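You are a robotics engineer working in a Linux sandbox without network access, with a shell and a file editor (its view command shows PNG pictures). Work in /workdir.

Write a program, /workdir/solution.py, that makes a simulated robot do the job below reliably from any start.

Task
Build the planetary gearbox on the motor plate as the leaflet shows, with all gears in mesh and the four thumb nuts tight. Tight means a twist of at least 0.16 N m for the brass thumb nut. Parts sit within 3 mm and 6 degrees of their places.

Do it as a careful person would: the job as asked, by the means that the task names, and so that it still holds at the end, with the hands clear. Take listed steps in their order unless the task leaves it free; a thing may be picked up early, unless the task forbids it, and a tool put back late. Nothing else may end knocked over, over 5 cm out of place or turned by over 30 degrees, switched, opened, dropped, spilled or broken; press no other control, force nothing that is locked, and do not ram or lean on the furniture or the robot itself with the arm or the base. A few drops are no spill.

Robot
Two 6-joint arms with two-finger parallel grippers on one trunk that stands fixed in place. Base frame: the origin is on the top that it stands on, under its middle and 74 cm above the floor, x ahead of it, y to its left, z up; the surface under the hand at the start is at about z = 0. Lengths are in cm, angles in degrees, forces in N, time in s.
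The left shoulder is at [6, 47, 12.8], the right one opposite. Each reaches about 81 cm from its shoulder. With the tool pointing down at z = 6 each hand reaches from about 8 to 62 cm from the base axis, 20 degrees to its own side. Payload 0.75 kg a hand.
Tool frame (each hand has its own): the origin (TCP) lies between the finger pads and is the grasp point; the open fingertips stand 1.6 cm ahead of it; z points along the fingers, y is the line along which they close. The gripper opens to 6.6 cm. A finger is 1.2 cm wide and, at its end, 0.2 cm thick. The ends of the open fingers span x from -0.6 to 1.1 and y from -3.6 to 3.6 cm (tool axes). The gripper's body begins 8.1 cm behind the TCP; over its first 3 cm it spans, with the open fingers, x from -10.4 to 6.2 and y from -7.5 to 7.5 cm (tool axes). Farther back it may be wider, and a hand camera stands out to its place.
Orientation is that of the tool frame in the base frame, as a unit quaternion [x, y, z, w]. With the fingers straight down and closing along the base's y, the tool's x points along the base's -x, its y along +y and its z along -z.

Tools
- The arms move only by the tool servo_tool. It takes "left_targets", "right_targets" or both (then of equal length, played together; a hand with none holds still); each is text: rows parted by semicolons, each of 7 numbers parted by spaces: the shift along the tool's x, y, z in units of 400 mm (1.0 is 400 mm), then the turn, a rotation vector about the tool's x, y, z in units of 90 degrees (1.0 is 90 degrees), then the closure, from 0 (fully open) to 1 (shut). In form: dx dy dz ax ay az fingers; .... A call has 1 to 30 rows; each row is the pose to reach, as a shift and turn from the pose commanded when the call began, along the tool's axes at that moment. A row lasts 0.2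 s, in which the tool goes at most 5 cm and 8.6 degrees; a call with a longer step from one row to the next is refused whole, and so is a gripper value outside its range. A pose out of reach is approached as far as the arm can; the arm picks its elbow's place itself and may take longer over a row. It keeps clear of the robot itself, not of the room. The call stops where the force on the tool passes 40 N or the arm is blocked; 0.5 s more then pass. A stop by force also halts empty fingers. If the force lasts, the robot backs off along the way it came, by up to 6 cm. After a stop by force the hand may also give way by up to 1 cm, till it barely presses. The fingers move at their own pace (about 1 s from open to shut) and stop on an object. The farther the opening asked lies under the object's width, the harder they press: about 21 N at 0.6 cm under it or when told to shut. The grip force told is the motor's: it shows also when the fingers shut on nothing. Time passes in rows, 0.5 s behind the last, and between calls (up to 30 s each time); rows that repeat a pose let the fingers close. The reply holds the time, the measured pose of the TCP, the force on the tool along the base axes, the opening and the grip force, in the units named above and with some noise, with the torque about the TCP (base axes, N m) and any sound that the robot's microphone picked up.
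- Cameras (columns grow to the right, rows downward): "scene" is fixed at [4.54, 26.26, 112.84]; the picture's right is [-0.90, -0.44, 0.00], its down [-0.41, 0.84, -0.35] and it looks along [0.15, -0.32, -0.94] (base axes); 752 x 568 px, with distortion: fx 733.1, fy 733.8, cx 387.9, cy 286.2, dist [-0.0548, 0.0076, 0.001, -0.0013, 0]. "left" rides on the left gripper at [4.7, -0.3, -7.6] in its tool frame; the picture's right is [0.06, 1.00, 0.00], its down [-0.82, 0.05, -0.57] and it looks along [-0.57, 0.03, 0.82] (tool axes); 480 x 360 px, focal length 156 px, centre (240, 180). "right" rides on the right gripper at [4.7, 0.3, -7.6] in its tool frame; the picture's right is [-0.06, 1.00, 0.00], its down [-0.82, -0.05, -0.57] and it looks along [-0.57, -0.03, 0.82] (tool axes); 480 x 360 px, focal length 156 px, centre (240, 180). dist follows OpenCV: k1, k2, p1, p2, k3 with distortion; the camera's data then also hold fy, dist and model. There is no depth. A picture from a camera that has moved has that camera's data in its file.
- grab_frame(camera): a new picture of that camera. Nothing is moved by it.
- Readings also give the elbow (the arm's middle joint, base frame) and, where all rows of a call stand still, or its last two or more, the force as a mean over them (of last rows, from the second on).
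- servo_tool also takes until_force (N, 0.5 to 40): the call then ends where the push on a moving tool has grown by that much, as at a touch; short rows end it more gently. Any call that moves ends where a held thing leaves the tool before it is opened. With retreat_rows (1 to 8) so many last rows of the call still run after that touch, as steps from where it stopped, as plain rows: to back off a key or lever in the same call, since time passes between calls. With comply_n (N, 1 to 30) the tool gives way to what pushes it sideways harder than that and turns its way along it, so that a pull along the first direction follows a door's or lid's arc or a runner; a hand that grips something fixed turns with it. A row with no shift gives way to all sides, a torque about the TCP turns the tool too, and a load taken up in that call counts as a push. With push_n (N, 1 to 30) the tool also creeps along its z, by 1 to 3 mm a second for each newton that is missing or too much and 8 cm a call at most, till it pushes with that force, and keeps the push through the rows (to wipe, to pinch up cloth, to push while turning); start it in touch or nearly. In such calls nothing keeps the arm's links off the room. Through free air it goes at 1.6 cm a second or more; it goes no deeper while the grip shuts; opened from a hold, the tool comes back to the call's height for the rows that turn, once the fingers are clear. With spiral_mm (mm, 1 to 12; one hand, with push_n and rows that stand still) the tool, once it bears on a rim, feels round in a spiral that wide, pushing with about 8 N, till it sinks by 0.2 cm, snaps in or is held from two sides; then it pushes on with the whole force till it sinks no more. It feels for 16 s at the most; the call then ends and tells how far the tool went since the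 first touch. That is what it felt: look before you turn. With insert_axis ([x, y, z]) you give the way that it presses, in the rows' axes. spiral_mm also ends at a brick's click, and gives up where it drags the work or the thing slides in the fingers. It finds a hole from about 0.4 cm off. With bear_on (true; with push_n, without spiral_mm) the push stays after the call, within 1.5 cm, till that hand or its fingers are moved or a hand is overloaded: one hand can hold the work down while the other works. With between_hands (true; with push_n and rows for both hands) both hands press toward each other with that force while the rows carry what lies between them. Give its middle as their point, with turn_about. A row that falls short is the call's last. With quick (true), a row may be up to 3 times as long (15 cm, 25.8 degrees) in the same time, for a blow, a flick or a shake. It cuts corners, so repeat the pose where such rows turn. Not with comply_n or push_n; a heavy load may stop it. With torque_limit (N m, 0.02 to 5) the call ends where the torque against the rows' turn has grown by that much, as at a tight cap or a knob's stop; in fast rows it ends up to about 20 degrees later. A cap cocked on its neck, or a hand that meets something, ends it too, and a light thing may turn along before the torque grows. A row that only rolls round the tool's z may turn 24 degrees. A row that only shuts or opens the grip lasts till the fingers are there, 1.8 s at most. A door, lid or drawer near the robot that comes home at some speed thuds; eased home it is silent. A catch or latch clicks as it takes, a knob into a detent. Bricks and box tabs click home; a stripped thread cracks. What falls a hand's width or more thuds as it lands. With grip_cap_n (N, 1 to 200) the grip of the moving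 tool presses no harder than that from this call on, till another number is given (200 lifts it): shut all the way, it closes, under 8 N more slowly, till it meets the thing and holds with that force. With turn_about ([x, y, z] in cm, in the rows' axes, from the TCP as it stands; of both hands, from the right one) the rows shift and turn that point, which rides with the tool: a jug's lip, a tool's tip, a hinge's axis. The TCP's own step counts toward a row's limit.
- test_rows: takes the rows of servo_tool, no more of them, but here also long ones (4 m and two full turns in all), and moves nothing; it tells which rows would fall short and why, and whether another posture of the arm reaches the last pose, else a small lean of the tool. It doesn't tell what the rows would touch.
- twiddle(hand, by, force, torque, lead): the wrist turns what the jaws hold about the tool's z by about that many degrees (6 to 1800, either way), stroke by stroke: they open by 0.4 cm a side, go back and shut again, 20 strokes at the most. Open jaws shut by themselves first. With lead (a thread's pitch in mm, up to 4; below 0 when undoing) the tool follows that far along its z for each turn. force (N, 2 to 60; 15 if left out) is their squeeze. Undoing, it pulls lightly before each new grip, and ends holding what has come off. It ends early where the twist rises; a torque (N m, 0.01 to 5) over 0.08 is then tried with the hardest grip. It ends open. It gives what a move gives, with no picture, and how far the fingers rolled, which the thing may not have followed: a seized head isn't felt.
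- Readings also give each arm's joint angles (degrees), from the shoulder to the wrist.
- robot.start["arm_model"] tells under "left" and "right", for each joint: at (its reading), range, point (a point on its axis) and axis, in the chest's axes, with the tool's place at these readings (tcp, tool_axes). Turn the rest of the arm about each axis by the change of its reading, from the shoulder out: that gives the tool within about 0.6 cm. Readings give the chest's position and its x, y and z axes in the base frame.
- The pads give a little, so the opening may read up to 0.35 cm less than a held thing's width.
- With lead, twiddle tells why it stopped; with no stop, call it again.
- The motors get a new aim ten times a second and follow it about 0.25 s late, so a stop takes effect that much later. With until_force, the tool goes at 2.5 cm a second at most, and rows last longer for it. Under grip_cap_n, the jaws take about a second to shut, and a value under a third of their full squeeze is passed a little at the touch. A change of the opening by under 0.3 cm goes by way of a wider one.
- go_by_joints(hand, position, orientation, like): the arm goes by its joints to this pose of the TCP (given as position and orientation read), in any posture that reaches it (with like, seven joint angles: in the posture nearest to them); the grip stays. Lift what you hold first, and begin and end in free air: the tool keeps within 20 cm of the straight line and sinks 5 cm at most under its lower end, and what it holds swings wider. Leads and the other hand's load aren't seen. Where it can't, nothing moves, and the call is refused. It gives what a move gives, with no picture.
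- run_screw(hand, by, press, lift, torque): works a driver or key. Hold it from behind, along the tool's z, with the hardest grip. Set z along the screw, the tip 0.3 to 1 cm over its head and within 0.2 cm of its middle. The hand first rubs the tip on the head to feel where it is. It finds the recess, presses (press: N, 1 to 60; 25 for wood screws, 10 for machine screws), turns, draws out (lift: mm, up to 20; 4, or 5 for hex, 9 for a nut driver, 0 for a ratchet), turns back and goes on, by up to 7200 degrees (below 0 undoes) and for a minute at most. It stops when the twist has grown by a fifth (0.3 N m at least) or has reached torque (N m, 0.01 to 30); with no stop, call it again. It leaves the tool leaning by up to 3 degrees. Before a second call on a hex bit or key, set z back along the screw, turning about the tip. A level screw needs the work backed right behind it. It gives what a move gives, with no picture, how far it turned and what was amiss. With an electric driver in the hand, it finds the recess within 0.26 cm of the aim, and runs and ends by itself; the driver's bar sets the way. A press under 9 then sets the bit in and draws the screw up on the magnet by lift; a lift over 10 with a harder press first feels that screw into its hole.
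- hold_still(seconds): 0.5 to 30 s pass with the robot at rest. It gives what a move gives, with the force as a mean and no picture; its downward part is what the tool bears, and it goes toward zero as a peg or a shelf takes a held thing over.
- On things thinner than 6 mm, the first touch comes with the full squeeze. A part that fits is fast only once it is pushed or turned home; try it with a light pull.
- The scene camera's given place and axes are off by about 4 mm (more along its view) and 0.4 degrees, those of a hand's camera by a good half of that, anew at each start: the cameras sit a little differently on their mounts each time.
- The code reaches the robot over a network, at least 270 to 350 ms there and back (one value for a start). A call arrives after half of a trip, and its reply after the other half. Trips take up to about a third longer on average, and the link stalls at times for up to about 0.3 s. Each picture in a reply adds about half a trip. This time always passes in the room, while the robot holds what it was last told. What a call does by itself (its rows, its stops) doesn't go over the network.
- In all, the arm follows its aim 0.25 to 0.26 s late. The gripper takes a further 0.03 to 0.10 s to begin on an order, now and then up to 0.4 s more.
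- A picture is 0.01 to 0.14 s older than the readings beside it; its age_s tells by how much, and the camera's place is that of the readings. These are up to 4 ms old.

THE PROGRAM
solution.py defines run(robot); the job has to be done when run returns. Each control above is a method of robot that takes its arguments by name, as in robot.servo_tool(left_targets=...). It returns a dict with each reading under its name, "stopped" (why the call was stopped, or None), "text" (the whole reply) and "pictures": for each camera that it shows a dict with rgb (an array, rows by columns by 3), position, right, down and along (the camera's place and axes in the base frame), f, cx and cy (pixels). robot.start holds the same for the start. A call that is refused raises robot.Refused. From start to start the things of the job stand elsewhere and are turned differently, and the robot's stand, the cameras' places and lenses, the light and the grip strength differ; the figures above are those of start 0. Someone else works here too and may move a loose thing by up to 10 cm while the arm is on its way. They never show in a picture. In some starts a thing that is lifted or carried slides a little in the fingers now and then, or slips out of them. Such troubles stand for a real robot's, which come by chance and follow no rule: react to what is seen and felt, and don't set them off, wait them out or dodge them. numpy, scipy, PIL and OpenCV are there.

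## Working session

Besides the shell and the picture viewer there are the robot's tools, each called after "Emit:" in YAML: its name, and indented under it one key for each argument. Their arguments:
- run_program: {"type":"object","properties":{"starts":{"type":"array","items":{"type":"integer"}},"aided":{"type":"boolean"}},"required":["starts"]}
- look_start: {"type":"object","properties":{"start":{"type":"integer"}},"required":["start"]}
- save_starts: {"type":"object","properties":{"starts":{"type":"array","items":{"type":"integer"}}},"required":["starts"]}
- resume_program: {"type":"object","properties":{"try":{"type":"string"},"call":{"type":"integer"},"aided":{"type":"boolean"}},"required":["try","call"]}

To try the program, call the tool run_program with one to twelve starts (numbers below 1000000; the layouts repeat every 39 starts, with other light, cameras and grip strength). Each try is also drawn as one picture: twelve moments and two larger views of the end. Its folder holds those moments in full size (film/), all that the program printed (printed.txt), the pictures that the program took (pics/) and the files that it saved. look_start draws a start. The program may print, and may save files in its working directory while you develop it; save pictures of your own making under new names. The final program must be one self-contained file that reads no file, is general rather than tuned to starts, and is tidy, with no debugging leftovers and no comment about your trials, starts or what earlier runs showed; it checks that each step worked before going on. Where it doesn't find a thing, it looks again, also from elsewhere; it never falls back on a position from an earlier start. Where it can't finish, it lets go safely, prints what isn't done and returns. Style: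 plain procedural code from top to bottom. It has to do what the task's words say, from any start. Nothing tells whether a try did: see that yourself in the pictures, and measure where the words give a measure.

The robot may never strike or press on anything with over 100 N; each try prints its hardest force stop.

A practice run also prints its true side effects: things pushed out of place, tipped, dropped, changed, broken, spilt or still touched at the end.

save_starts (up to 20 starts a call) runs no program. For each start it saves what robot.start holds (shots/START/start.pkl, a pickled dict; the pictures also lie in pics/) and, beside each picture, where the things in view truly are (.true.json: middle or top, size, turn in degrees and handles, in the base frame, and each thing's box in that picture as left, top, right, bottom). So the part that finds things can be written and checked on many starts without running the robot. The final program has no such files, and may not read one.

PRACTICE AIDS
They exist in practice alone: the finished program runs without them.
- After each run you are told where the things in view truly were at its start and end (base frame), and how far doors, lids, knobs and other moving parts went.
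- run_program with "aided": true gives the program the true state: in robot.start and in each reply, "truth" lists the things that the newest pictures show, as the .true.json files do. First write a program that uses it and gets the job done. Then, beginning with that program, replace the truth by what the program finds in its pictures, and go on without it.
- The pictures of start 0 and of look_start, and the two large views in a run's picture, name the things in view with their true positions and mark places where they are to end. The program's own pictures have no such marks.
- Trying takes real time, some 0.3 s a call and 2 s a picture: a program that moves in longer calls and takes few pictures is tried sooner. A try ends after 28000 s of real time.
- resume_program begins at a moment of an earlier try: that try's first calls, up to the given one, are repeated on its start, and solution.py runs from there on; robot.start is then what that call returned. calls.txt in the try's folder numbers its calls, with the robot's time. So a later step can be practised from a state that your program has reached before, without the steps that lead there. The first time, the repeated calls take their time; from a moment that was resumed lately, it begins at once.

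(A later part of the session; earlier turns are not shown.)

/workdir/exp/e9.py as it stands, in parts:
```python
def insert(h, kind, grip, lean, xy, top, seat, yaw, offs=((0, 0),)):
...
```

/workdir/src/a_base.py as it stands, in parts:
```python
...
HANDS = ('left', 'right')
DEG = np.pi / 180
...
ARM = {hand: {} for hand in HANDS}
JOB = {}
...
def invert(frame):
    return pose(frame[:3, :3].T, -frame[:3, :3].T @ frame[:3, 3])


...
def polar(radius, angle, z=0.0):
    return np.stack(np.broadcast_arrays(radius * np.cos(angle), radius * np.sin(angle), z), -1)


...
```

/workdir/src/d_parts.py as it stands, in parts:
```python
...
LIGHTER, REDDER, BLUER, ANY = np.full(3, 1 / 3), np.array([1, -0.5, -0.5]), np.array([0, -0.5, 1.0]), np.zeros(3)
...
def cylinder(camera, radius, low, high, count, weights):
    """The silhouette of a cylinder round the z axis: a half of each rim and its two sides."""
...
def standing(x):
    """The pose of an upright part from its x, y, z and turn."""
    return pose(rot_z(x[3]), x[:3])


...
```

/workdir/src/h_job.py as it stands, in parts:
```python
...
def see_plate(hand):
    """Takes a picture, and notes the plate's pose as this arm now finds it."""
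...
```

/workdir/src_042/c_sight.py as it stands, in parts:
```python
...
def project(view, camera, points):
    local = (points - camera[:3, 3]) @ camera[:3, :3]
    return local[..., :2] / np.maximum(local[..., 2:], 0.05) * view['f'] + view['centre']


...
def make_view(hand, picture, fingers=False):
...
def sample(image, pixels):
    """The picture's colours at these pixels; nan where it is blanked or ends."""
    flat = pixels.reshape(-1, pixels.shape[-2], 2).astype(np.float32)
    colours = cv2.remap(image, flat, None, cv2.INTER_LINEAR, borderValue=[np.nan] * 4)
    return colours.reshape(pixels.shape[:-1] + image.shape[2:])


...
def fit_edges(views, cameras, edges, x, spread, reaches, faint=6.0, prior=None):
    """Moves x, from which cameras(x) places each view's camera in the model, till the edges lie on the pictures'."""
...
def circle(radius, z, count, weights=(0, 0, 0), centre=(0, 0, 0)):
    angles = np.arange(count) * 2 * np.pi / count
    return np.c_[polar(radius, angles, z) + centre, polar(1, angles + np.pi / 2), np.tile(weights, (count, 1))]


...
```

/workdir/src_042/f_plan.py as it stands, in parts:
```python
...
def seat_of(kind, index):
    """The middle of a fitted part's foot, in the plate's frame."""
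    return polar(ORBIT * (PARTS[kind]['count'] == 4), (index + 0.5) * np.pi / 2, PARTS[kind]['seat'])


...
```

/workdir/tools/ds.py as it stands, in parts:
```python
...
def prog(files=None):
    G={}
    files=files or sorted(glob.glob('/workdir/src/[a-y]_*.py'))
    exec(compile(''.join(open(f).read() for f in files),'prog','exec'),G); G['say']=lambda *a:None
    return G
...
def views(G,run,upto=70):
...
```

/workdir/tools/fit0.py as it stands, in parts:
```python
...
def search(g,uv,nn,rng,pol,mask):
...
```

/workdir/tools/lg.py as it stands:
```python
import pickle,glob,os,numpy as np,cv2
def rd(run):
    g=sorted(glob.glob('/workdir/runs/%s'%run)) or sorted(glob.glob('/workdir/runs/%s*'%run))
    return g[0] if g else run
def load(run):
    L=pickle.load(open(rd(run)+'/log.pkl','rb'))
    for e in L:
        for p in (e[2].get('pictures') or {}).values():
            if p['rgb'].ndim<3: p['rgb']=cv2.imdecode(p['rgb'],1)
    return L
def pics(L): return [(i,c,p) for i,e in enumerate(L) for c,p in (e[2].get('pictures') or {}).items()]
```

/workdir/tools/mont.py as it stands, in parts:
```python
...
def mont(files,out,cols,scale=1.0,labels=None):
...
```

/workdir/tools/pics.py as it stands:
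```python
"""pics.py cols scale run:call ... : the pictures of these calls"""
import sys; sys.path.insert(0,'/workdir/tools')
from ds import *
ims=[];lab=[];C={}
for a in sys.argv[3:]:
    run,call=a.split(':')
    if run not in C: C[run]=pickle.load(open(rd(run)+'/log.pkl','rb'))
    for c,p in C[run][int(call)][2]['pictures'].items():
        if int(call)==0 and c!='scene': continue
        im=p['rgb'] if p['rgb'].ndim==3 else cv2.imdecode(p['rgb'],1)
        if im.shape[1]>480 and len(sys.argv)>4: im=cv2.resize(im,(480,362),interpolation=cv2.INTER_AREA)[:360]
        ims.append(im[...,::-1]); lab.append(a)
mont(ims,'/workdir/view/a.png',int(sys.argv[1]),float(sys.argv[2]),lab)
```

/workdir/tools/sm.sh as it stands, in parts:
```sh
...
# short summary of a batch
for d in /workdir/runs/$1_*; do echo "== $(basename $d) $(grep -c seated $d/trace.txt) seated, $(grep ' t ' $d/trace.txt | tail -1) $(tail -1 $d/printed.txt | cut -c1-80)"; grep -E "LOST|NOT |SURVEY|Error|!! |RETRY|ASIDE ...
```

View /workdir/view/a.png

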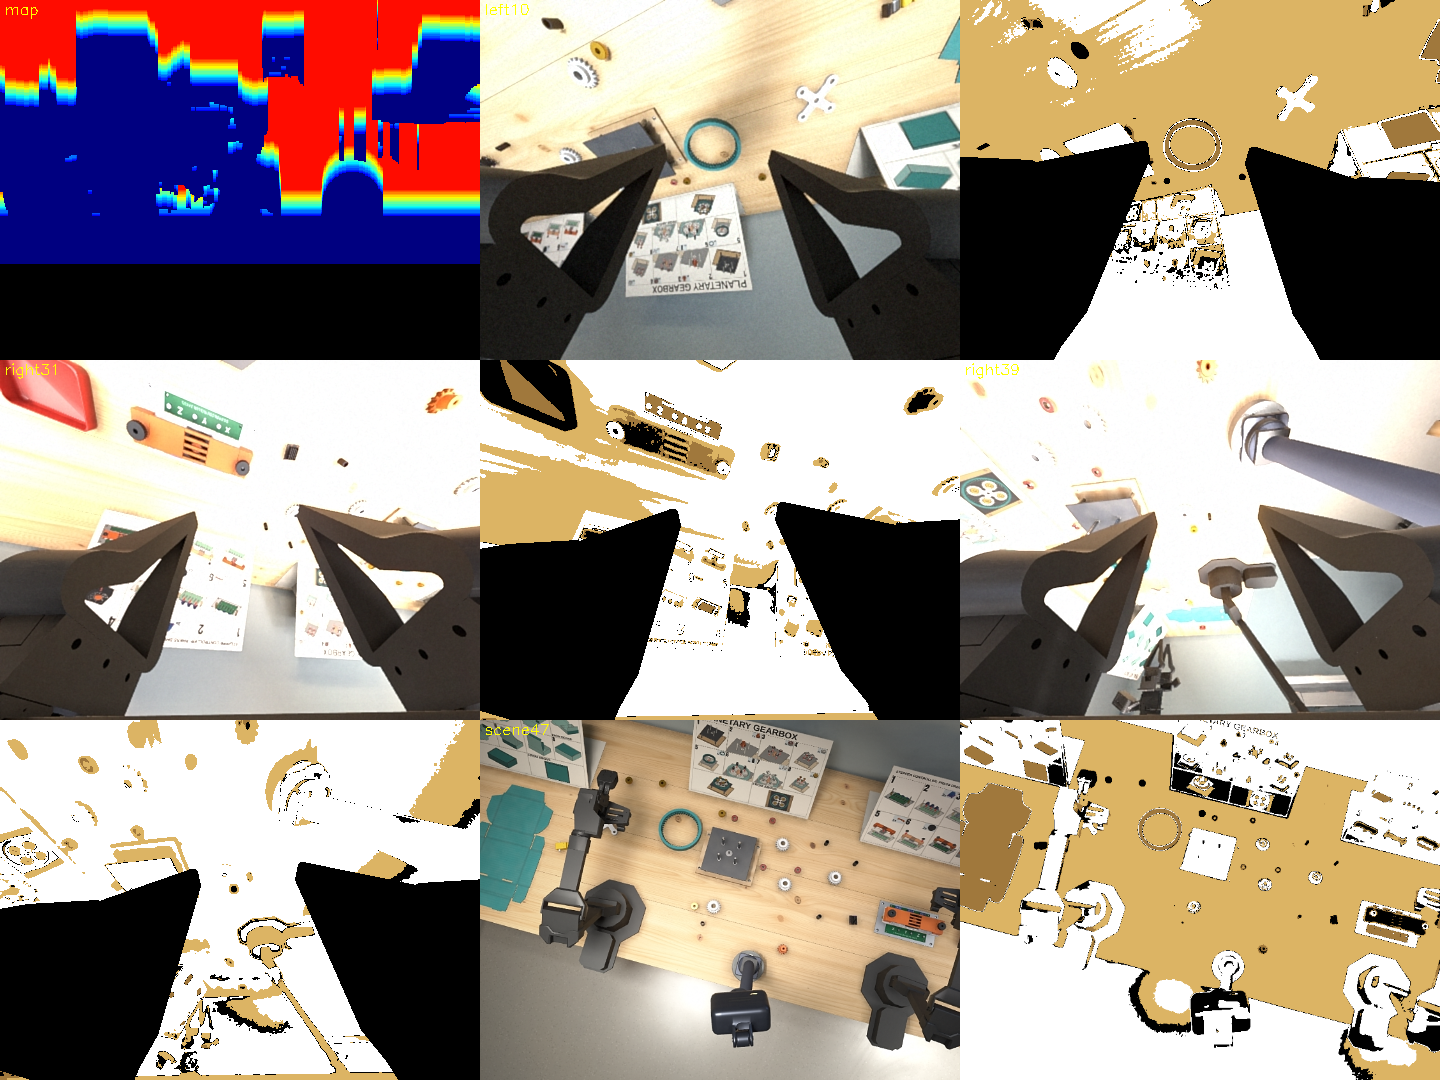

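```bash
cd /workdir; rm -f view/a.png; python tools/pics.py 3 1 043_start111:62 043_start111:64 043_start111:66 043_start111:70 043_start111:270 043_start111:337; cat > tools/sat.py <<'EOF'
import sys; sys.path.insert(0,'/workdir/tools')
from ds import *
import json
R=[]
for d in sorted(glob.glob('/workdir/runs/0[2-4]*_start*')):
    fs=sorted(glob.glob(d+'/pics/*_left.png'))[1:8],sorted(glob.glob(d+'/pics/*_right.png'))[1:8],sorted(glob.glob(d+'/pics/*_scene.png'))[:1]
    for c,f in zip('LRS',fs):
        if not f: continue
        ims=[cv2.imread(x)[:150 if c!='S' else 400] for x in f]
        R.append((round(float(np.mean([(im.min(-1)>=244).mean() for im in ims])),2),int(np.median([np.median(im) for im in ims])),d.split('/')[-1],c))
seen=set();U=[]
for r in sorted(R,reverse=True):
    k=(r[2].split('start')[1],r[3])
    if k not in seen: seen.add(k);U.append(r)
print(len(U)); print(U[:16]); print(sorted(U,key=lambda r:r[1])[:10])
EOF
python tools/sat.py
```

```text
216
[(0.73, 254, '043_start111', 'R'), (0.12, 210, '028_start42', 'L'), (0.12, 203, '033_start83', 'L'), (0.11, 204, '033_start79', 'L'), (0.08, 209, '043_start111', 'L'), (0.08, 203, '042_start19', 'L'), (0.07, 199, '042_start23', 'L'), (0.07, 193, '033_start94', 'L'), (0.06, 214, '035_start103', 'R'), (0.06, 205, '043_start115', 'L'), (0.06, 190, '042_start27', 'L'), (0.06, 188, '043_start116', 'L'), (0.04, 220, '036_start11', 'R'), (0.04, 199, '035_start102', 'R'), (0.04, 185, '033_start79', 'R'), (0.04, 178, '035_start103', 'L')]
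[(0.0, 82, '043_start119', 'S'), (0.0, 90, '042_start24', 'S'), (0.0, 91, '037_start18', 'S'), (0.0, 92, '035_start57', 'S'), (0.0, 94, '037_start5', 'S'), (0.0, 97, '033_start83', 'S'), (0.0, 98, '037_start17', 'S'), (0.0, 98, '036_start6', 'S'), (0.0, 99, '036_start11', 'S'), (0.0, 102, '036_start3', 'S')]
```

View /workdir/view/a.png

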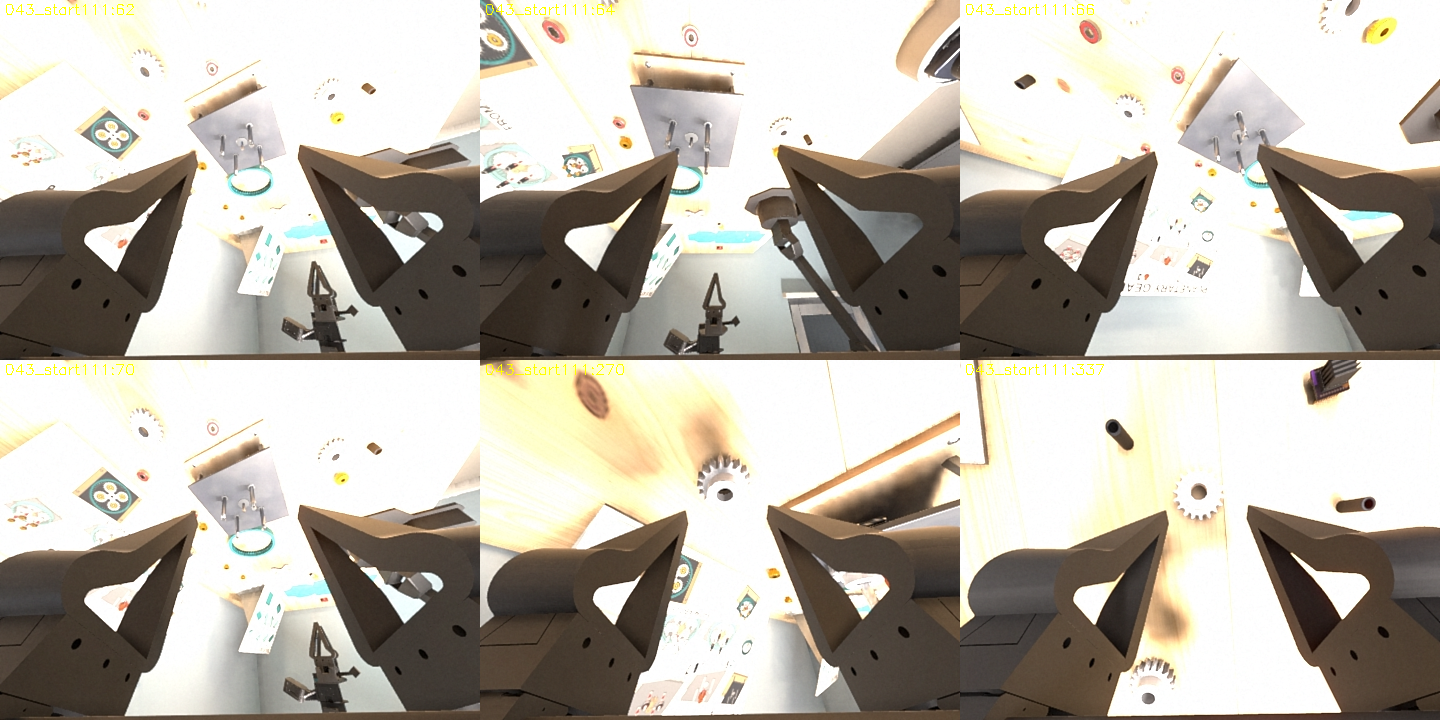

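```bash
cd /workdir; awk '$1>=312 && $1<=560' runs/043_start112/trace.txt | grep -v " plate \| miss \| t \| strays \| lies " | sed 's/array//g' | cut -c1-175 | head -110
```

```text
 314    seated [-0.02  0.01 -0.04] 0.38 TRUE [25.8, 12.7] yaw 137.0 tilt 0 z 7.1
 314 MOVE spacer [ 21.77 -17.22] right (10, 0) 2 0.6 0 TRUE [21.4, -17.5] yaw -10.0 tilt 0 z 0.0
 317    rests ['0: 2.04 0.98', '90: 1.07 0.44'] 1.0
 317    locate [ 21.78 -17.23  -0.07] 62.1 0.94 72 72 by [ 0.01 -0.01 -0.07]
 319    rests ['0: 2.06 1.00', '90: 1.30 0.48'] 1.0
 319    locate [ 21.8  -17.23  -0.1 ] 62.1 0.96 72 72 by [ 0.02 -0.01 -0.03]
 322    held [ 0.04 -0.27 -0.   -0.    0.03 -0.03] 0.82 1.18
 323 !! servo_tool stopped in row 10 (right hand): the held thing left the tool; the commanded pose is now the measured one {}
 323 LOST spacer [26.    4.06 14.52] 0.0
 328    look round 0 0 1
 330    look round 100 0 1
 333    look round -100 0 1
 333     [([31.1, 7.4, 8.4], 0), ([21.7, -14.7, 1.3], 180), ([37.8, 9.3, 1.3], 0), ([25.8, 12.7, 8.4], 0)]
 344 STRAY spacer 0.28 [ 5.15 -0.7   2.5 ] 120 1.9 2.2 [(([ 2.2, -2.9,  2.7]), 0), (([-3.1,  2.4,  2.7]), 0)]
 344 MOVE spacer [ 22.13 -14.43] right (10, 0) 2 2.6 0 TRUE [21.7, -14.7] yaw -44.0 tilt 180 z 0.0
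 348    rests ['0: 2.08 1.00', '90: 1.16 0.52'] 1.0
 348    locate [ 22.11 -14.4   -0.09] 63.7 0.94 72 72 by [-0.03  0.03 -0.09]
 350    rests ['0: 2.04 1.00', '90: 1.38 0.60'] 0.94
 350    locate [ 22.13 -14.44  -0.06] 63.7 0.93 72 72 by [ 0.02 -0.04  0.03]
 353    held [-0.36 -0.55  0.   -0.02  0.   -0.07] 0.91 1.16
 355    held [-0.18 -0.27  0.   -0.03  0.02 -0.07] 0.88 1.16
 357    held [-0.5   0.15  0.   -0.07  0.03 -0.04] 0.63 1.16
 357    above [-0.04 -0.01  6.72] TRUE [25.8, 7.4] yaw -36.0 tilt 180 z 12.6
 358    worked [ 0.03 -0.1   4.77] 5.16 [0.5, 2.5, 1.0]
 359    worked [ 0.06 -0.04  4.13] 4.46 [-0.2, 0.0, -0.1]
 361    down [-0.04 -0.02  1.19] [3.7, 8.5, 1.1] TRUE [25.8, 7.3] yaw -35.0 tilt 180 z 7.1
 364    seated [-0.02 -0.01 -0.16] 0.44 TRUE [25.8, 7.3] yaw -35.0 tilt 180 z 7.1
 364 MOVE spacer [ 18.61 -34.11] right (0, 0) [([18., -6.,  0.])] 4.5 0 TRUE [25.8, 7.3] yaw -35.0 tilt 180 z 7.1
 366    rests ['0: 0.96 0.44', '90: 1.01 0.50'] 0.74
 366    locate [ 18.44 -35.44   0.04] 75.7 0.54 72 72 by [-0.17 -1.33  0.04]
 366    NOT THERE
 368    look round 0 0 1
 370    look round 100 0 1
 373    look round -100 0 1
 373 MOVE spacer [36.67  7.41] left (30, 0) [([15., 15.,  0.])] 20.2 0 TRUE [37.8, 9.3] yaw 147.0 tilt 0 z 0.0
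 377    rests ['0: 0.58 0.28', '90: 0.56 0.34'] 0.44
 377    locate [36.6   8.66  0.06] 172.8 0.24 72 72 by [-0.07  1.25  0.06]
 377    NOT THERE
 380    look round 0 0 1
 382    look round 100 0 1
 385    look round -100 0 1
 385 MOVE spacer [16.98 -0.12] left (0, 0) 0 2.0 0 TRUE [25.8, 7.3] yaw -35.0 tilt 180 z 7.1
 387    rests ['0: 0.43 0.24', '90: 0.14 0.10'] 0.92
 387    locate [16.23 -1.23  0.01] 286.8 0.24 72 72 by [-0.75 -1.11  0.01]
 387    NOT THERE
 389    look round 0 0 1
 391    look round 100 0 1
 394    look round -100 0 1
 394 MOVE spacer [ 18.98 -35.35] right (0, 0) [([18., -6.,  0.])] 7.7 0 TRUE [25.8, 7.3] yaw -35.0 tilt 180 z 7.1
 398    rests ['0: 1.15 0.52', '90: 1.28 0.68'] 0.91
 398    locate [ 18.38 -34.24   0.04] 86.9 0.44 72 72 by [-0.6   1.11  0.04]
 398    NOT THERE
 400    look round 0 0 1
 402    look round 100 0 1
 405    look round -100 0 1
 405 MOVE spacer [4.91 1.8 ] right (-30, 0) [([15., -6.,  0.])] 82.0 0 TRUE [25.8, 7.3] yaw -35.0 tilt 180 z 7.1
 407    rests ['0: 0.66 0.26', '90: 0.87 0.44'] 0.71
 407    locate [ 4.81  2.61 -0.17] 28.6 0.31 72 72 by [-0.1   0.82 -0.17]
 407    NOT THERE
 409    look round 0 0 1
 412    look round 100 0 1
 415    look round -100 0 1
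 415 MOVE spacer [38.39 10.77] left (10, 0) 0 4.3 0 TRUE [37.8, 9.3] yaw 147.0 tilt 0 z 0.0
 420    rests ['0: 1.12 0.56', '90: 0.79 0.42'] 0.63
 420    locate [37.98  9.71 -0.31] 176.8 0.65 72 72 by [-0.41 -1.06 -0.31]
 422    rests ['0: 1.33 0.76', '90: 1.01 0.58'] 0.43
 422    locate [38.01  9.74 -0.24] 176.8 0.58 72 72 by [0.03 0.03 0.07]
 424    rests ['0: 1.37 0.78', '90: 1.01 0.56'] 0.42
 424    locate [37.87  9.74 -0.52] 176.8 0.6 72 72 by [-0.14  0.   -0.27]
 427    held [-0.47  0.06 -0.    0.04 -0.01 -0.04] 0.66 1.18
 430    held [-1.06  1.4  -0.    0.06 -0.05  0.07] 0.65 1.18
 432    held [-0.86 -0.54 -0.    0.2  -0.03  0.02] 0.47 1.18
 432    above [-0.22  0.03  6.4 ] TRUE [30.8, 13.1] yaw -88.0 tilt 1 z 12.8
 433    worked [-0.18 -0.07  5.15] 5.16 [-0.1, 0.5, 4.0]
 434    worked [-0.09 -0.2   5.15] 4.46 [-1.7, 1.9, 13.7]
 436    held [-0.1   0.08 -0.    0.12 -0.03  0.05] 0.61 1.16
 436    above [-0.11 -0.09  6.53] TRUE [30.8, 13.0] yaw -86.0 tilt 1 z 12.9
 437    worked [-0.05  0.04  5.14] 5.16 [-0.1, 0.5, 5.2]
 438    worked [ 0.04 -0.11  5.14] 4.46 [-3.6, 4.6, 13.4]
 440    held [-0.33  1.56 -0.    0.03 -0.06  0.08] 0.56 1.16
 440    above [-0.27  0.24  6.36] TRUE [30.8, 13.1] yaw -86.0 tilt 1 z 12.9
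 441    worked [-0.14  0.08  5.15] 5.16 [-2.0, 1.5, 5.7]
 442    worked [ 0.   -0.09  5.12] 4.46 [-3.1, 3.8, 15.9]
 444    held [-0.04 -0.38 -0.    0.2  -0.02 -0.01] 0.61 1.16
 444    above [-0.07 -0.1   6.27] TRUE [30.8, 13.1] yaw -85.0 tilt 2 z 12.7
 445    worked [-0.33  0.4   4.82] 5.16 [-2.7, 2.8, 0.3]
 446    worked [-0.26  0.4   4.11] 4.46 [-4.2, 7.0, 2.3]
 448    down [-0.12  0.3   1.61] [-5.9, 9.2, 16.6] TRUE [30.7, 13.6] yaw -83.0 tilt 1 z 8.2
 449    worked [-0.13  0.29  1.59] 1.02 [-7.3, 11.0, 15.1]
 450    down [-0.13  0.31  1.58] [-7.3, 11.0, 15.1] TRUE [30.7, 13.6] yaw -82.0 tilt 1 z 8.2
 451    worked [-0.09  0.27  1.52] 1.02 [-6.2, 9.6, 15.5]
 452    down [-0.11  0.24  1.53] [-6.2, 9.6, 15.5] TRUE [30.7, 13.6] yaw -83.0 tilt 1 z 8.2
 455    seated [-0.02 -0.01 -0.31] 0.31 TRUE [30.7, 13.6] yaw -85.0 tilt 0 z 8.3
 455 MOVE brace [33.83 27.33] left (0, 0) 0 0.1 0 TRUE [33.7, 27.3] yaw -7.0 tilt 0 z 0.0
 457    locate [33.84 27.63  0.02] 263.1 0.95 149 156 by [0.01 0.3  0.02]
 459    locate [33.84 27.68  0.04] 263.1 0.87 144 156 by [0.01 0.05 0.02]
 462    held [ 0.37  0.11 -0.31 -0.06 -0.08 -0.01] 0.84 3.48
 464    held [ 0.18  0.94 -0.11 -0.06 -0.08 -0.03] 0.89 3.46
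 466    held [-0.26  1.17 -0.17 -0.07 -0.08 -0.  ] 0.84 3.46
 466    above [-0.21  0.07  6.4 ] TRUE [28.3, 10.0] yaw -45.0 tilt 1 z 12.0
 467    worked [0.03 0.04 5.1 ] 5.16 [0.2, 1.3, 4.6]
 468    worked [0.01 0.05 4.94] 4.46 [-2.3, 4.2, 10.2]
 470    held [-1.17  2.4  -0.11 -0.1  -0.11  0.  ] 0.79 3.44
 470    above [-0.15  0.09  6.32] TRUE [28.4, 10.0] yaw -45.0 tilt 2 z 11.9
 471    worked [-0.03  0.11  4.98] 5.16 [-1.5, 1.8, 1.6]
 472    worked [-0.01  0.06  4.85] 4.46 [-0.7, 2.9, 13.8]
 474    down [ 0.01 -0.03  4.96] [-0.5, 0.7, 13.3] TRUE [28.5, 9.9] yaw -45.0 tilt 0 z 10.7
 475    worked [-0.   -0.02  4.85] 3.6 [-2.9, 6.0, 20.1]
 476    down [ 0.02 -0.02  4.86] [-2.9, 6.0, 20.1] TRUE [28.5, 10.0] yaw -45.0 tilt 2 z 10.3
 477    worked [ 0.01 -0.02  4.79] 3.6 [-3.1, 6.7, 20.2]
```

```bash
cd /workdir; cat > tools/seatset.py <<'EOF'
"""collects the views after each release"""
import sys,re; sys.path.insert(0,'/workdir/tools')
from ds import *
G=prog(); globals().update({k:v for k,v in G.items() if not k.startswith('__')})
out=[]
for d in sorted(sum([glob.glob('/workdir/runs/%s_*'%b) for b in sys.argv[1:]],[])):
    if not os.path.exists(d+'/log.pkl') or not glob.glob(d+'/state_*.pkl'): continue
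    L=pickle.load(open(d+'/log.pkl','rb'))
    for ln in open(d+'/trace.txt'):
        if ' MOVE ' in ln:
            m=re.search(r'MOVE (\w+) \[.*?\] (\w+) \(.*?\) (\d)? ?',ln); kind,h,idx=m.groups(); s=int(ln.split()[0])
        if ' seated ' in ln and idx is not None and kind in('spacer','planet','bearing'):
            n=int(ln.split()[0]); arm,job=pickle.load(open(d+'/state_%d.pkl'%s,'rb'))
            JOB.clear(); JOB.update(job); JOB.setdefault('glare',{}); e=L[n]
            for k in HANDS: ARM[k].update(e[3][k]); ARM[k]['held']=None
            p=e[2]['pictures'][h]; png=p['rgb']; p=dict(p,rgb=cv2.imdecode(p['rgb'],1))
            G['look']=lambda hand: make_view(hand,p); v=see_plate(h)
            out.append(dict(run=d.split('/')[-1],n=n,kind=kind,index=int(idx),png=png,camera=v['camera'],f=v['f'],centre=v['centre'],nan=np.packbits(np.isnan(v['image'][...,0])),line=ln.strip()))
pickle.dump(out,open('/workdir/seat.pkl','wb')); print(len(out))
EOF
timeout 550 python tools/seatset.py 043 042 035 033
python - <<'EOF'
import glob,re,numpy as np
R={}
for f in glob.glob('/workdir/runs/04[23]_*/trace.txt')+glob.glob('/workdir/runs/03[35]_*/trace.txt'):
    T=open(f).read().split('\n'); pl={l.split()[1] for l in T if re.match(r'\s*\d+ (left|right) \[',l) and '[0. 0. 0.' not in l}
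    for i,l in enumerate(T):
        if ' MOVE ' in l: m=re.search(r'MOVE (\w+) \[.*?\] (\w+)',l); kind,h=m.groups(); last=None
        if ' locate ' in l:
            m=re.search(r'locate \[(.*?)\] \S+ (\S+)',l); last=(float(m[1].split()[2]),float(m[2]))
        if ' miss ' in l and last and h in pl: R.setdefault(kind,[]).append(last); last=None
for k,v in R.items():
    v=np.array(v); print(k,' | '.join('%.2f-%.2f n=%d mean %.2f sd %.2f max %.2f'%(a,b,len(w),w.mean(),w.std(),abs(w).max()) for a,b in((0,.7),(.7,.85),(.85,1.01)) for w in [v[(v[:,1]>=a)&(v[:,1]<b),0]] if len(w)))
EOF
```

```text
462
sun 0.70-0.85 n=17 mean -0.04 sd 0.10 max 0.30 | 0.85-1.01 n=37 mean -0.06 sd 0.09 max 0.24
bearing 0.00-0.70 n=1 mean -0.33 sd 0.00 max 0.33 | 0.70-0.85 n=5 mean -0.12 sd 0.10 max 0.28 | 0.85-1.01 n=182 mean -0.08 sd 0.09 max 0.40
planet 0.00-0.70 n=8 mean 0.10 sd 0.15 max 0.41 | 0.70-0.85 n=67 mean 0.03 sd 0.07 max 0.17 | 0.85-1.01 n=126 mean -0.01 sd 0.07 max 0.23
ring 0.00-0.70 n=16 mean -0.09 sd 0.06 max 0.22 | 0.70-0.85 n=7 mean -0.09 sd 0.06 max 0.20 | 0.85-1.01 n=17 mean -0.08 sd 0.05 max 0.16
spacer 0.00-0.70 n=10 mean -0.15 sd 0.16 max 0.52 | 0.70-0.85 n=31 mean -0.19 sd 0.10 max 0.40 | 0.85-1.01 n=124 mean -0.15 sd 0.09 max 0.42
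brace 0.70-0.85 n=2 mean -0.07 sd 0.04 max 0.11 | 0.85-1.01 n=41 mean -0.07 sd 0.07 max 0.36
nut 0.00-0.70 n=20 mean -0.09 sd 0.22 max 0.60 | 0.70-0.85 n=113 mean 0.01 sd 0.08 max 0.24 | 0.85-1.01 n=116 mean 0.07 sd 0.09 max 0.35
```

```bash
cd /workdir; cat > tools/seatev.py <<'EOF'
import sys,re; sys.path.insert(0,'/workdir/tools')
from ds import *
G=prog(); globals().update({k:v for k,v in G.items() if not k.startswith('__')})
D=[d for d in pickle.load(open('/workdir/seat.pkl','rb')) if d['kind']=='spacer']
def view(d):
    rgb=cv2.imdecode(d['png'],1); im=cv2.GaussianBlur(rgb.astype(np.float32),(0,0),0.55); im[np.unpackbits(d['nan']).reshape(im.shape[:2])>0]=np.nan
    return dict(image=im,camera=d['camera'],f=d['f'],centre=d['centre'],rgb=rgb)
def edges(camera): return cylinder(camera,0.65,1.25,2.6,32,LIGHTER)
def test(v,place):
    fit=fit_edges([v],lambda x:[invert(standing(x))@v['camera']],edges,place,np.r_[0.05,0.05,0.1,1e-4],(3,2,1.5))
    return fit['share'],fit['seen'].mean(),fit['x']-place
R=[]
for d in D:
    v=view(d); place=np.r_[seat_of('spacer',d['index']),0]; s=test(v,place)
    fakes=[test(v,place+np.r_[polar(1.05,a),0])[0] for a in np.arange(8)*np.pi/4]
    R.append((s[0],s[1],max(fakes),d,v,place))
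R.sort(key=lambda r:r[0])
print(len(R),'true',np.percentile([r[0] for r in R],[0,1,2,5,10,25,50,90]),'fake',np.percentile([r[2] for r in R],[50,75,90,95,99,100]))
ims=[];lab=[]
for s,seen,fk,d,v,place in R[:14]+R[60:64]:
    cam=invert(standing(place))@v['camera']; px=project(v,cam,edges(cam)[:,:3]); c=px.mean(0).astype(int)
    im=cv2.resize(cv2.getRectSubPix(v['rgb'],(60,60),tuple(map(float,c)))[...,::-1].copy(),(240,240),interpolation=cv2.INTER_CUBIC)
    for p in px: cv2.circle(im,tuple(((p-c+30)*4).round().astype(int).tolist()),1,(0,255,0),-1)
    ims.append(im); lab.append('%s:%d %.2f'%(d['run'].replace('_start','/'),d['n'],s))
mont(ims,'/workdir/view/a.png',6,1,lab)
EOF
rm -f view/a.png; python tools/seatev.py
```

```text
146 true [0.25 0.33 0.35 0.38 0.4  0.44 0.5  0.6 ] fake [0.35 0.4  0.46 0.49 0.55 0.58]
```

View /workdir/view/a.png

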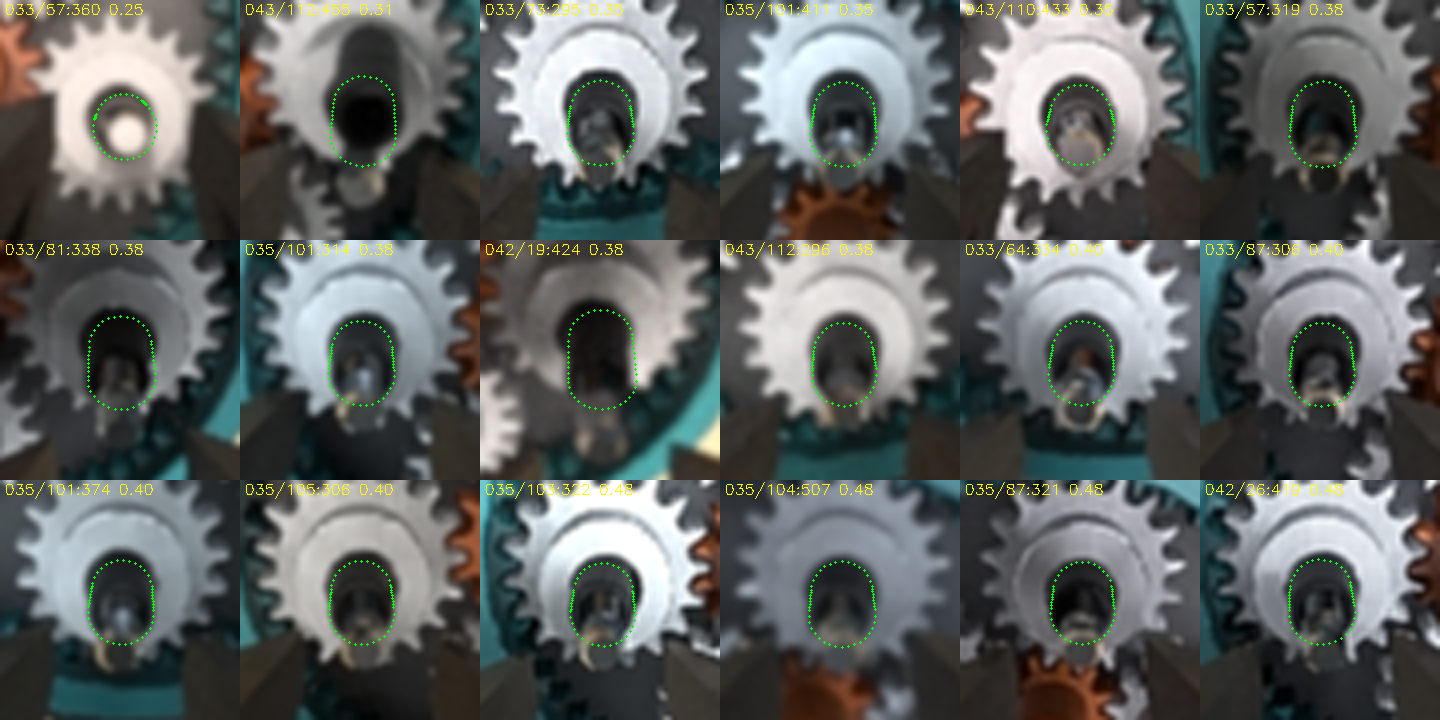

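```bash
cd /workdir; cat > tools/seatev2.py <<'EOF'
import sys,re; sys.path.insert(0,'/workdir/tools')
from ds import *
G=prog(); globals().update({k:v for k,v in G.items() if not k.startswith('__')})
D=[d for d in pickle.load(open('/workdir/seat.pkl','rb')) if d['kind']=='spacer']
def view(d):
    rgb=cv2.imdecode(d['png'],1); im=cv2.GaussianBlur(rgb.astype(np.float32),(0,0),0.55); im[np.unpackbits(d['nan']).reshape(im.shape[:2])>0]=np.nan
    return dict(image=im,camera=d['camera'],f=d['f'],centre=d['centre'],rgb=rgb)
def test(view,seat):
    x, y = view['camera'][:2, 3] - seat[:2]
    turns=np.arctan2(y,x)+np.linspace(-100,100,15)*DEG
    hub,wall=(sample(view['image'], project(view, view['camera'], seat+polar(r,turns,z))[None])[0].mean(-1) for r,z in((1.15,1.2),(0.56,2.6)))
    m=np.nanmedian(hub)
    return np.nanmin(hub)/m, np.nanmean(wall)/m, np.isfinite(hub).mean()
R=[]
for d in D:
    v=view(d); R.append((*test(v,seat_of('spacer',d['index'])),d['run'],d['n']))
for k,sg in ((0,1),(1,-1),(2,1)):
    print([(round(float(r[k]),2),r[3].replace('_start','/'),r[4]) for r in sorted(R,key=lambda r:sg*r[k])[:7]])
EOF
python tools/seatev2.py
```

```text
[(0.37, '043/112', 455), (0.46, '042/25', 339), (0.49, '033/83', 352), (0.51, '033/81', 302), (0.52, '042/25', 393), (0.53, '033/83', 334), (0.55, '043/112', 364)]
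[(0.43, '042/25', 357), (0.42, '042/19', 424), (0.39, '033/57', 360), (0.36, '033/94', 435), (0.35, '035/102', 365), (0.35, '035/81', 338), (0.34, '043/112', 455)]
[(1.0, '033/53', 280), (1.0, '033/53', 298), (1.0, '033/53', 316), (1.0, '033/53', 337), (1.0, '033/57', 301), (1.0, '033/57', 319), (1.0, '033/57', 339)]
```

```bash
cd /workdir; python - <<'EOF'
import glob,re,numpy as np
np.set_printoptions(precision=2,suppress=True,linewidth=200)
R={}
for f in glob.glob('/workdir/runs/04[23]_*/trace.txt')+glob.glob('/workdir/runs/03[35]_*/trace.txt'):
    if '042_start23' in f: continue
    for l in open(f):
        if ' MOVE ' in l: kind=l.split()[2]; w=dn=None; nd=0; held=[]; att=0
        if ' above ' in l: att+=1
        if '    held ' in l: held.append(float(l.split(']')[1].split()[0]))
        if ' worked ' in l and dn is None: w=np.array(re.search(r'\[(.*?)\]',l)[1].split(),float)
        if ' down ' in l: dn=np.array(re.search(r'\[(.*?)\]',l)[1].split(),float); nd+=1
        if ' seated ' in l and dn is not None: R.setdefault(kind,[]).append((np.hypot(*w[:2]),np.hypot(*dn[:2]),dn[2],nd,att,np.mean(held),f[14:26],l.split()[0])); dn=None; nd=0
for k,v in R.items():
    a=np.array([x[:6] for x in v]); print(k,len(v))
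    for i,n in enumerate(('w off','d off','height','downs','attempts')): print('   ',n,np.percentile(a[:,i],[50,90,97,99,100]))
for x in sorted(R['spacer'],key=lambda x:-x[0])[:5]: print(np.array(x[:6]),x[6:])
EOF
sed -i 's/np.linspace(-100,100,15)/np.linspace(-80,80,13)/; s/return np.nanmin(hub)\/m, /return (np.nanmin(hub)-np.nanmin(wall))\/(np.nanmax(hub)-np.nanmin(wall)), /' tools/seatev2.py; python tools/seatev2.py | head -1
```

```text
sun 39
    w off [0.05 0.11 0.13 0.17 0.19]
    d off [0.05 0.1  0.14 0.15 0.16]
    height [0.13 0.24 0.37 0.45 0.49]
    downs [1.   1.   1.   2.24 3.  ]
    attempts [1.   1.   1.   1.62 2.  ]
bearing 158
    w off [0.06 0.09 0.11 0.12 0.14]
    d off [0.04 0.08 0.1  0.12 0.13]
    height [0.1  0.18 0.31 0.4  0.5 ]
    downs [1. 1. 1. 1. 3.]
    attempts [1.   1.   1.   1.43 3.  ]
planet 154
    w off [0.09 0.15 0.19 0.2  0.22]
    d off [0.07 0.11 0.15 0.16 0.21]
    height [0.22 0.32 0.34 0.39 0.42]
    downs [1. 1. 1. 1. 1.]
    attempts [1.   1.   2.41 3.94 5.  ]
ring 41
    w off [0.12 0.19 0.23 0.29 0.32]
    d off [0.08 0.14 0.16 0.17 0.17]
    height [-0.07  0.27  0.51  0.75  0.89]
    downs [1. 3. 3. 3. 3.]
    attempts [1.  1.  2.  2.6 3. ]
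spacer 146
    w off [0.05 0.1  0.12 0.15 0.48]
    d off [0.07 0.16 0.21 0.26 0.3 ]
    height [1.26 1.45 1.53 1.61 1.7 ]
    downs [1. 2. 2. 3. 3.]
    attempts [1.   1.   2.   3.55 4.  ]
brace 40
    w off [0.06 0.09 0.1  0.11 0.12]
    d off [0.05 0.08 0.11 0.19 0.24]
    height [3.92 4.   4.09 4.52 4.79]
    downs [1.   1.   1.   2.22 3.  ]
    attempts [1.   1.1  2.   2.61 3.  ]
[0.48 0.26 1.53 3.   4.   0.59] ('043_start112', '455')
[0.16 0.08 1.67 3.   2.   0.63] ('042_start19/', '352')
[0.15 0.09 1.38 1.   1.   0.74] ('033_start79/', '338')
[0.12 0.17 1.51 1.   1.   0.63] ('042_start19/', '424')
[0.12 0.1  1.34 1.   1.   0.65] ('043_start118', '318')
[(0.21, '043/112', 455), (0.36, '043/112', 364), (0.37, '043/121', 457), (0.38, '033/83', 352), (0.38, '033/73', 332), (0.39, '042/25', 339), (0.39, '035/81', 297)]
```

```bash
cd /workdir; for s in 113 114 121; do echo == $s; grep -E "MOVE (ring|planet)|SURVEY|NOT THERE|look round" runs/043_start$s/trace.txt | sed 's/array//g' | tail -n +4 | head -12 | cut -c1-140; done; echo; awk '$1>=546' runs/043_start120/trace.txt | grep -E "MOVE|NOT|SURVEY|miss|locate" | sed 's/array//g' | cut -c1-130 | head -60
```

```text
== 113
 252 SURVEY
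 297 MOVE planet [19.22  3.68] left (0, 0) 0 2.3 0 TRUE [30.8, 2.4] yaw -90.0 tilt 0 z 6.0
 300    NOT THERE
 302    look round 0 0 1
 304    look round 100 0 1
 307    look round -100 0 1
 307 MOVE planet [51.03 36.33] left (0, 0) 0 2.3 0 TRUE [44.0, 2.2] yaw 114.0 tilt 0 z 0.0
 310    NOT THERE
 312    look round 0 0 1
 314    look round 100 0 1
 317    look round -100 0 1
 317 MOVE planet [43.98  2.06] left (0, 0) 0 38.5 0 TRUE [44.0, 2.2] yaw 114.0 tilt 0 z 0.0
== 114
 249 MOVE planet [15.02  6.05] left (0, 0) 1 0.0 0 TRUE [14.6, 5.8] yaw 157.0 tilt 0 z 0.0
 270 SURVEY
 314 MOVE planet [18.68 18.5 ] left (0, 0) 0 2.3 0 TRUE [30.8, 7.7] yaw -172.0 tilt 0 z 6.0
 316    NOT THERE
 318    look round 0 0 1
 320    look round 100 0 1
 323    look round -100 0 1
 323 MOVE planet [45.53  7.44] left (40, 0) [([48., 45.,  0.])] 39.6 0 TRUE [45.0, 7.1] yaw -12.0 tilt 0 z 0.0
 335 MOVE planet [48.17 45.02] left (0, 0) 0 0.3 0 TRUE [48.1, 44.4] yaw 101.0 tilt 0 z 0.0
 354 MOVE ring [19.75 18.37] left (0, -1) 0 0.1 0 TRUE [19.2, 18.3] yaw -134.0 tilt 0 z 0.0
 438    NOT THERE
 440    look round 0 0 1
== 121
 234 MOVE planet [ 51.01 -26.92] right (-30, 0) [([12., -9.,  0.])] 14.8 0 TRUE [51.1, -26.1] yaw 168.0 tilt 0 z 0.0
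 247 MOVE planet [12.08 -9.06] left (0, 0) 0 0.3 0 TRUE [12.0, -9.0] yaw -18.0 tilt 0 z 0.0
 267 MOVE ring [ 5.63 16.11] left (0, -1) 0 2.1 0 TRUE [0.2, 22.7] yaw 113.0 tilt 0 z 0.0
 269    NOT THERE
 271    look round 0 0 1
 273    look round 100 0 1
 276    look round -100 0 1
 276 SURVEY
 320 SURVEY
 363 MOVE ring [ 0.59 23.04] left (0, -1) 0 0.1 0 TRUE [0.2, 22.7] yaw 113.0 tilt 0 z 0.0

 547 MOVE nut [ 7.08 33.82] left (40, 0) [([12., -6.,  0.])] 46.6 0 TRUE [7.1, 33.9] yaw 50.0 tilt 0 z 0.0
 551    locate [ 6.91 33.92 -0.07] 169.7 0.84 120 120 by [-0.18  0.1  -0.07]
 555    locate [ 6.85 33.93 -0.08] 169.7 0.78 120 120 by [-0.06  0.01 -0.01]
 559    locate [ 6.95 33.9  -0.03] 169.7 0.87 120 120 by [ 0.1  -0.03  0.05]
 563    locate [ 6.95 33.93 -0.04] 169.7 0.91 120 120 by [ 0.    0.03 -0.01]
 563    miss [0.25 0.1  3.74]
 563    NOT THERE close
 570 MOVE nut [ 7.07 33.89] left (40, 0) [([12., -6.,  0.])] 50.1 0 TRUE [7.1, 33.9] yaw 50.0 tilt 0 z 0.0
 573    locate [ 6.98 33.9  -0.03] 169.6 0.84 120 120 by [-0.09  0.01 -0.03]
 577    locate [ 7.   33.89 -0.02] 169.6 0.81 120 120 by [ 0.02 -0.01  0.01]
 581    locate [ 6.89 33.91 -0.08] 169.6 0.77 120 120 by [-0.11  0.02 -0.06]
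 585    locate [ 6.9  33.93 -0.08] 169.6 0.76 120 120 by [ 0.01  0.03 -0.  ]
 585    miss [0.11 0.07 3.92]
 585    NOT THERE close
 587 MOVE nut [ 7.   33.89] left (40, 0) [([12., -6.,  0.])] 50.2 0 TRUE [7.1, 33.9] yaw 50.0 tilt 0 z 0.0
 590    locate [ 6.98 33.93  0.  ] 169.4 0.9 120 120 by [-0.02  0.04  0.  ]
 594    locate [ 6.88 33.93 -0.08] 169.4 0.8 120 120 by [-0.1  -0.   -0.08]
 598    locate [ 7.02 33.9  -0.01] 169.4 0.84 120 120 by [ 0.14 -0.03  0.07]
 602    locate [ 6.96 33.93 -0.05] 169.4 0.81 120 120 by [-0.06  0.03 -0.04]
 602    miss [0.07 0.15 3.3 ]
 602    NOT THERE close
 604 MOVE nut [ 7.   33.92] left (40, 0) [([12., -6.,  0.])] 52.8 0 TRUE [7.1, 33.9] yaw 50.0 tilt 0 z 0.0
 607    locate [ 7.06 33.89  0.  ] 169.4 0.88 120 120 by [ 0.06 -0.03  0.  ]
 611    locate [ 6.96 33.91 -0.03] 169.4 0.84 120 120 by [-0.1   0.02 -0.03]
 615    locate [ 6.97 33.92 -0.02] 169.4 0.89 120 120 by [0.01 0.   0.01]
 619    locate [ 7.03 33.91  0.  ] 169.4 0.85 120 120 by [ 0.06 -0.    0.02]
 619    miss [0.2  0.11 3.59]
 619    NOT THERE close
 621 MOVE nut [ 7.07 33.89] left (40, 0) [([12., -6.,  0.])] 54.0 0 TRUE [7.1, 33.9] yaw 50.0 tilt 0 z 0.0
 624    locate [ 6.87 33.93 -0.09] 169.6 0.86 120 120 by [-0.19  0.04 -0.09]
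 628    locate [ 6.99 33.89 -0.03] 169.6 0.86 120 120 by [ 0.12 -0.03  0.06]
 632    locate [ 6.87 33.93 -0.09] 169.6 0.82 120 120 by [-0.12  0.04 -0.06]
 636    locate [ 6.91 33.93 -0.07] 169.6 0.77 120 120 by [ 0.04 -0.01  0.02]
 636    miss [0.17 0.06 3.81]
 636    NOT THERE close
 638 MOVE nut [ 6.9  33.92] left (40, 0) [([12., -6.,  0.])] 65.9 0 TRUE [7.1, 33.9] yaw 50.0 tilt 0 z 0.0
 641    locate [ 7.03 33.89  0.01] 168.9 0.89 120 120 by [ 0.13 -0.03  0.01]
 645    locate [ 6.91 33.91 -0.04] 168.9 0.82 120 120 by [-0.12  0.03 -0.06]
 649    locate [ 6.92 33.92 -0.04] 168.9 0.8 120 120 by [ 0.01  0.01 -0.  ]
 653    locate [ 6.95 33.91 -0.03] 168.9 0.82 120 120 by [ 0.02 -0.01  0.02]
 653    miss [0.06 0.06 3.51]
 653    NOT THERE close
 655 MOVE nut [ 7.04 33.89] left (40, 0) [([12., -6.,  0.])] 58.1 0 TRUE [7.1, 33.9] yaw 50.0 tilt 0 z 0.0
 658    locate [ 6.95 33.88 -0.04] 169.5 0.85 120 120 by [-0.09 -0.   -0.04]
 662    locate [ 6.98 33.91 -0.01] 169.5 0.91 120 120 by [0.03 0.03 0.03]
 666    locate [ 6.99 33.9  -0.  ] 169.5 0.92 120 120 by [ 0.01 -0.01  0.01]
 670    locate [ 7.01 33.89 -0.02] 169.5 0.88 120 120 by [ 0.02 -0.01 -0.02]
 670    miss [0.02 0.12 3.77]
 670    NOT THERE close
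 672 MOVE nut [ 6.96 33.88] left (40, 0) [([12., -6.,  0.])] 60.2 0 TRUE [7.1, 33.9] yaw 50.0 tilt 0 z 0.0
 675    locate [ 6.98 33.9  -0.04] 169.2 0.9 120 120 by [ 0.02  0.01 -0.04]
 679    locate [ 6.97 33.93 -0.04] 169.2 0.84 120 120 by [-0.02  0.03 -0.  ]
 683    locate [ 6.96 33.92 -0.05] 169.2 0.78 120 120 by [-0.01 -0.   -0.01]
 687    locate [ 6.87 33.94 -0.09] 169.2 0.75 120 120 by [-0.09  0.02 -0.04]
 687    miss [0.02 0.15 3.5 ]
 687    NOT THERE close
 689 MOVE nut [ 6.99 33.89] left (40, 0) [([12., -6.,  0.])] 62.3 0 TRUE [7.1, 33.9] yaw 50.0 tilt 0 z 0.0
 692    locate [ 7.06 33.89  0.01] 169.3 0.87 120 120 by [ 0.08 -0.    0.01]
 696    locate [ 7.   33.91 -0.03] 169.3 0.82 120 120 by [-0.06  0.02 -0.04]
 700    locate [ 6.99 33.9  -0.03] 169.3 0.88 120 120 by [-0.01 -0.   -0.  ]
```

```bash
cd /workdir; awk '$1>=700' runs/043_start120/trace.txt | grep -E "MOVE|SURVEY" | sed 's/array//g' | cut -c1-100 | tail -6; cat > tools/mp2.py <<'EOF'
import sys,re; sys.path.insert(0,'/workdir/tools')
from ds import *
G=prog(); ims=[];lab=[]
for run in sys.argv[1:]:
    d=rd(run); s=min(int(re.findall(r'state_(\d+)',f)[0]) for f in glob.glob(d+'/state_*.pkl'))
    arm,job=pickle.load(open(d+'/state_%d.pkl'%s,'rb'))
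    L,V=views(G,run,s+1); v=[v for v in V if v['name']=='scene'][-1]
    xs,ys=np.arange(75,-5,-0.25),np.arange(60,-60,-0.25)
    pts=np.dstack([*np.meshgrid(xs,ys,indexing='ij'),np.zeros((len(xs),len(ys)))])
    top=np.nan_to_num(G['sample'](v['image'],G['project'](v,G['shifted'](v['camera'],job['scene shift']),pts)))[...,::-1].astype(np.uint8).copy()
    room=np.load(d+'/room.npz')['room'].astype(float); h=(room<0).sum(0)
    hh=h[np.round((xs+20)*2).astype(int)][:,np.round((ys+100)*2).astype(int)]
    col=cv2.applyColorMap(np.uint8(hh*10),cv2.COLORMAP_JET); top[hh>0]=(top[hh>0]*0.5+col[hh>0]*0.5)
    for p in job['parts']:
        c=(int((60-p['place'][1])*4),int((75-p['place'][0])*4)); cv2.circle(top,c,int(G['radius_of'](p['kind'])*4)+2,(0,160,0) if p['evidence']>1.2 else (255,0,255),1)
    ims.append(top); lab.append(run)
mont(ims,'/workdir/view/a.png',3,1,lab)
EOF
rm -f view/a.png; python tools/mp2.py 043_start113 043_start114 043_start120 043_start121 043_start112 043_start110
```

```text
 870 SURVEY
 914 MOVE nut [17.9  59.88] left (0, 0) 2 15.6 0 TRUE [7.1, 33.9] yaw 50.0 tilt 0 z 0.0
 923 MOVE nut [ 7.09 33.81] left (40, 0) [([12., -6.,  0.])] 84.3 0 TRUE [7.1, 33.9] yaw 50.0 tilt 0
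 949 MOVE nut [ 7.06 33.86] left (40, 0) [([12., -6.,  0.])] 87.5 0 TRUE [7.1, 33.9] yaw 50.0 tilt 0
 975 MOVE nut [ 6.98 33.89] left (-20, 0) [([15., -3.,  0.])] 88.4 0 TRUE [7.1, 33.9] yaw 50.0 tilt 
 992 MOVE nut [15.06 11.97] left (0, 0) 2 0.3 0 TRUE [14.8, 11.8] yaw -165.0 tilt 0 z 0.0
```

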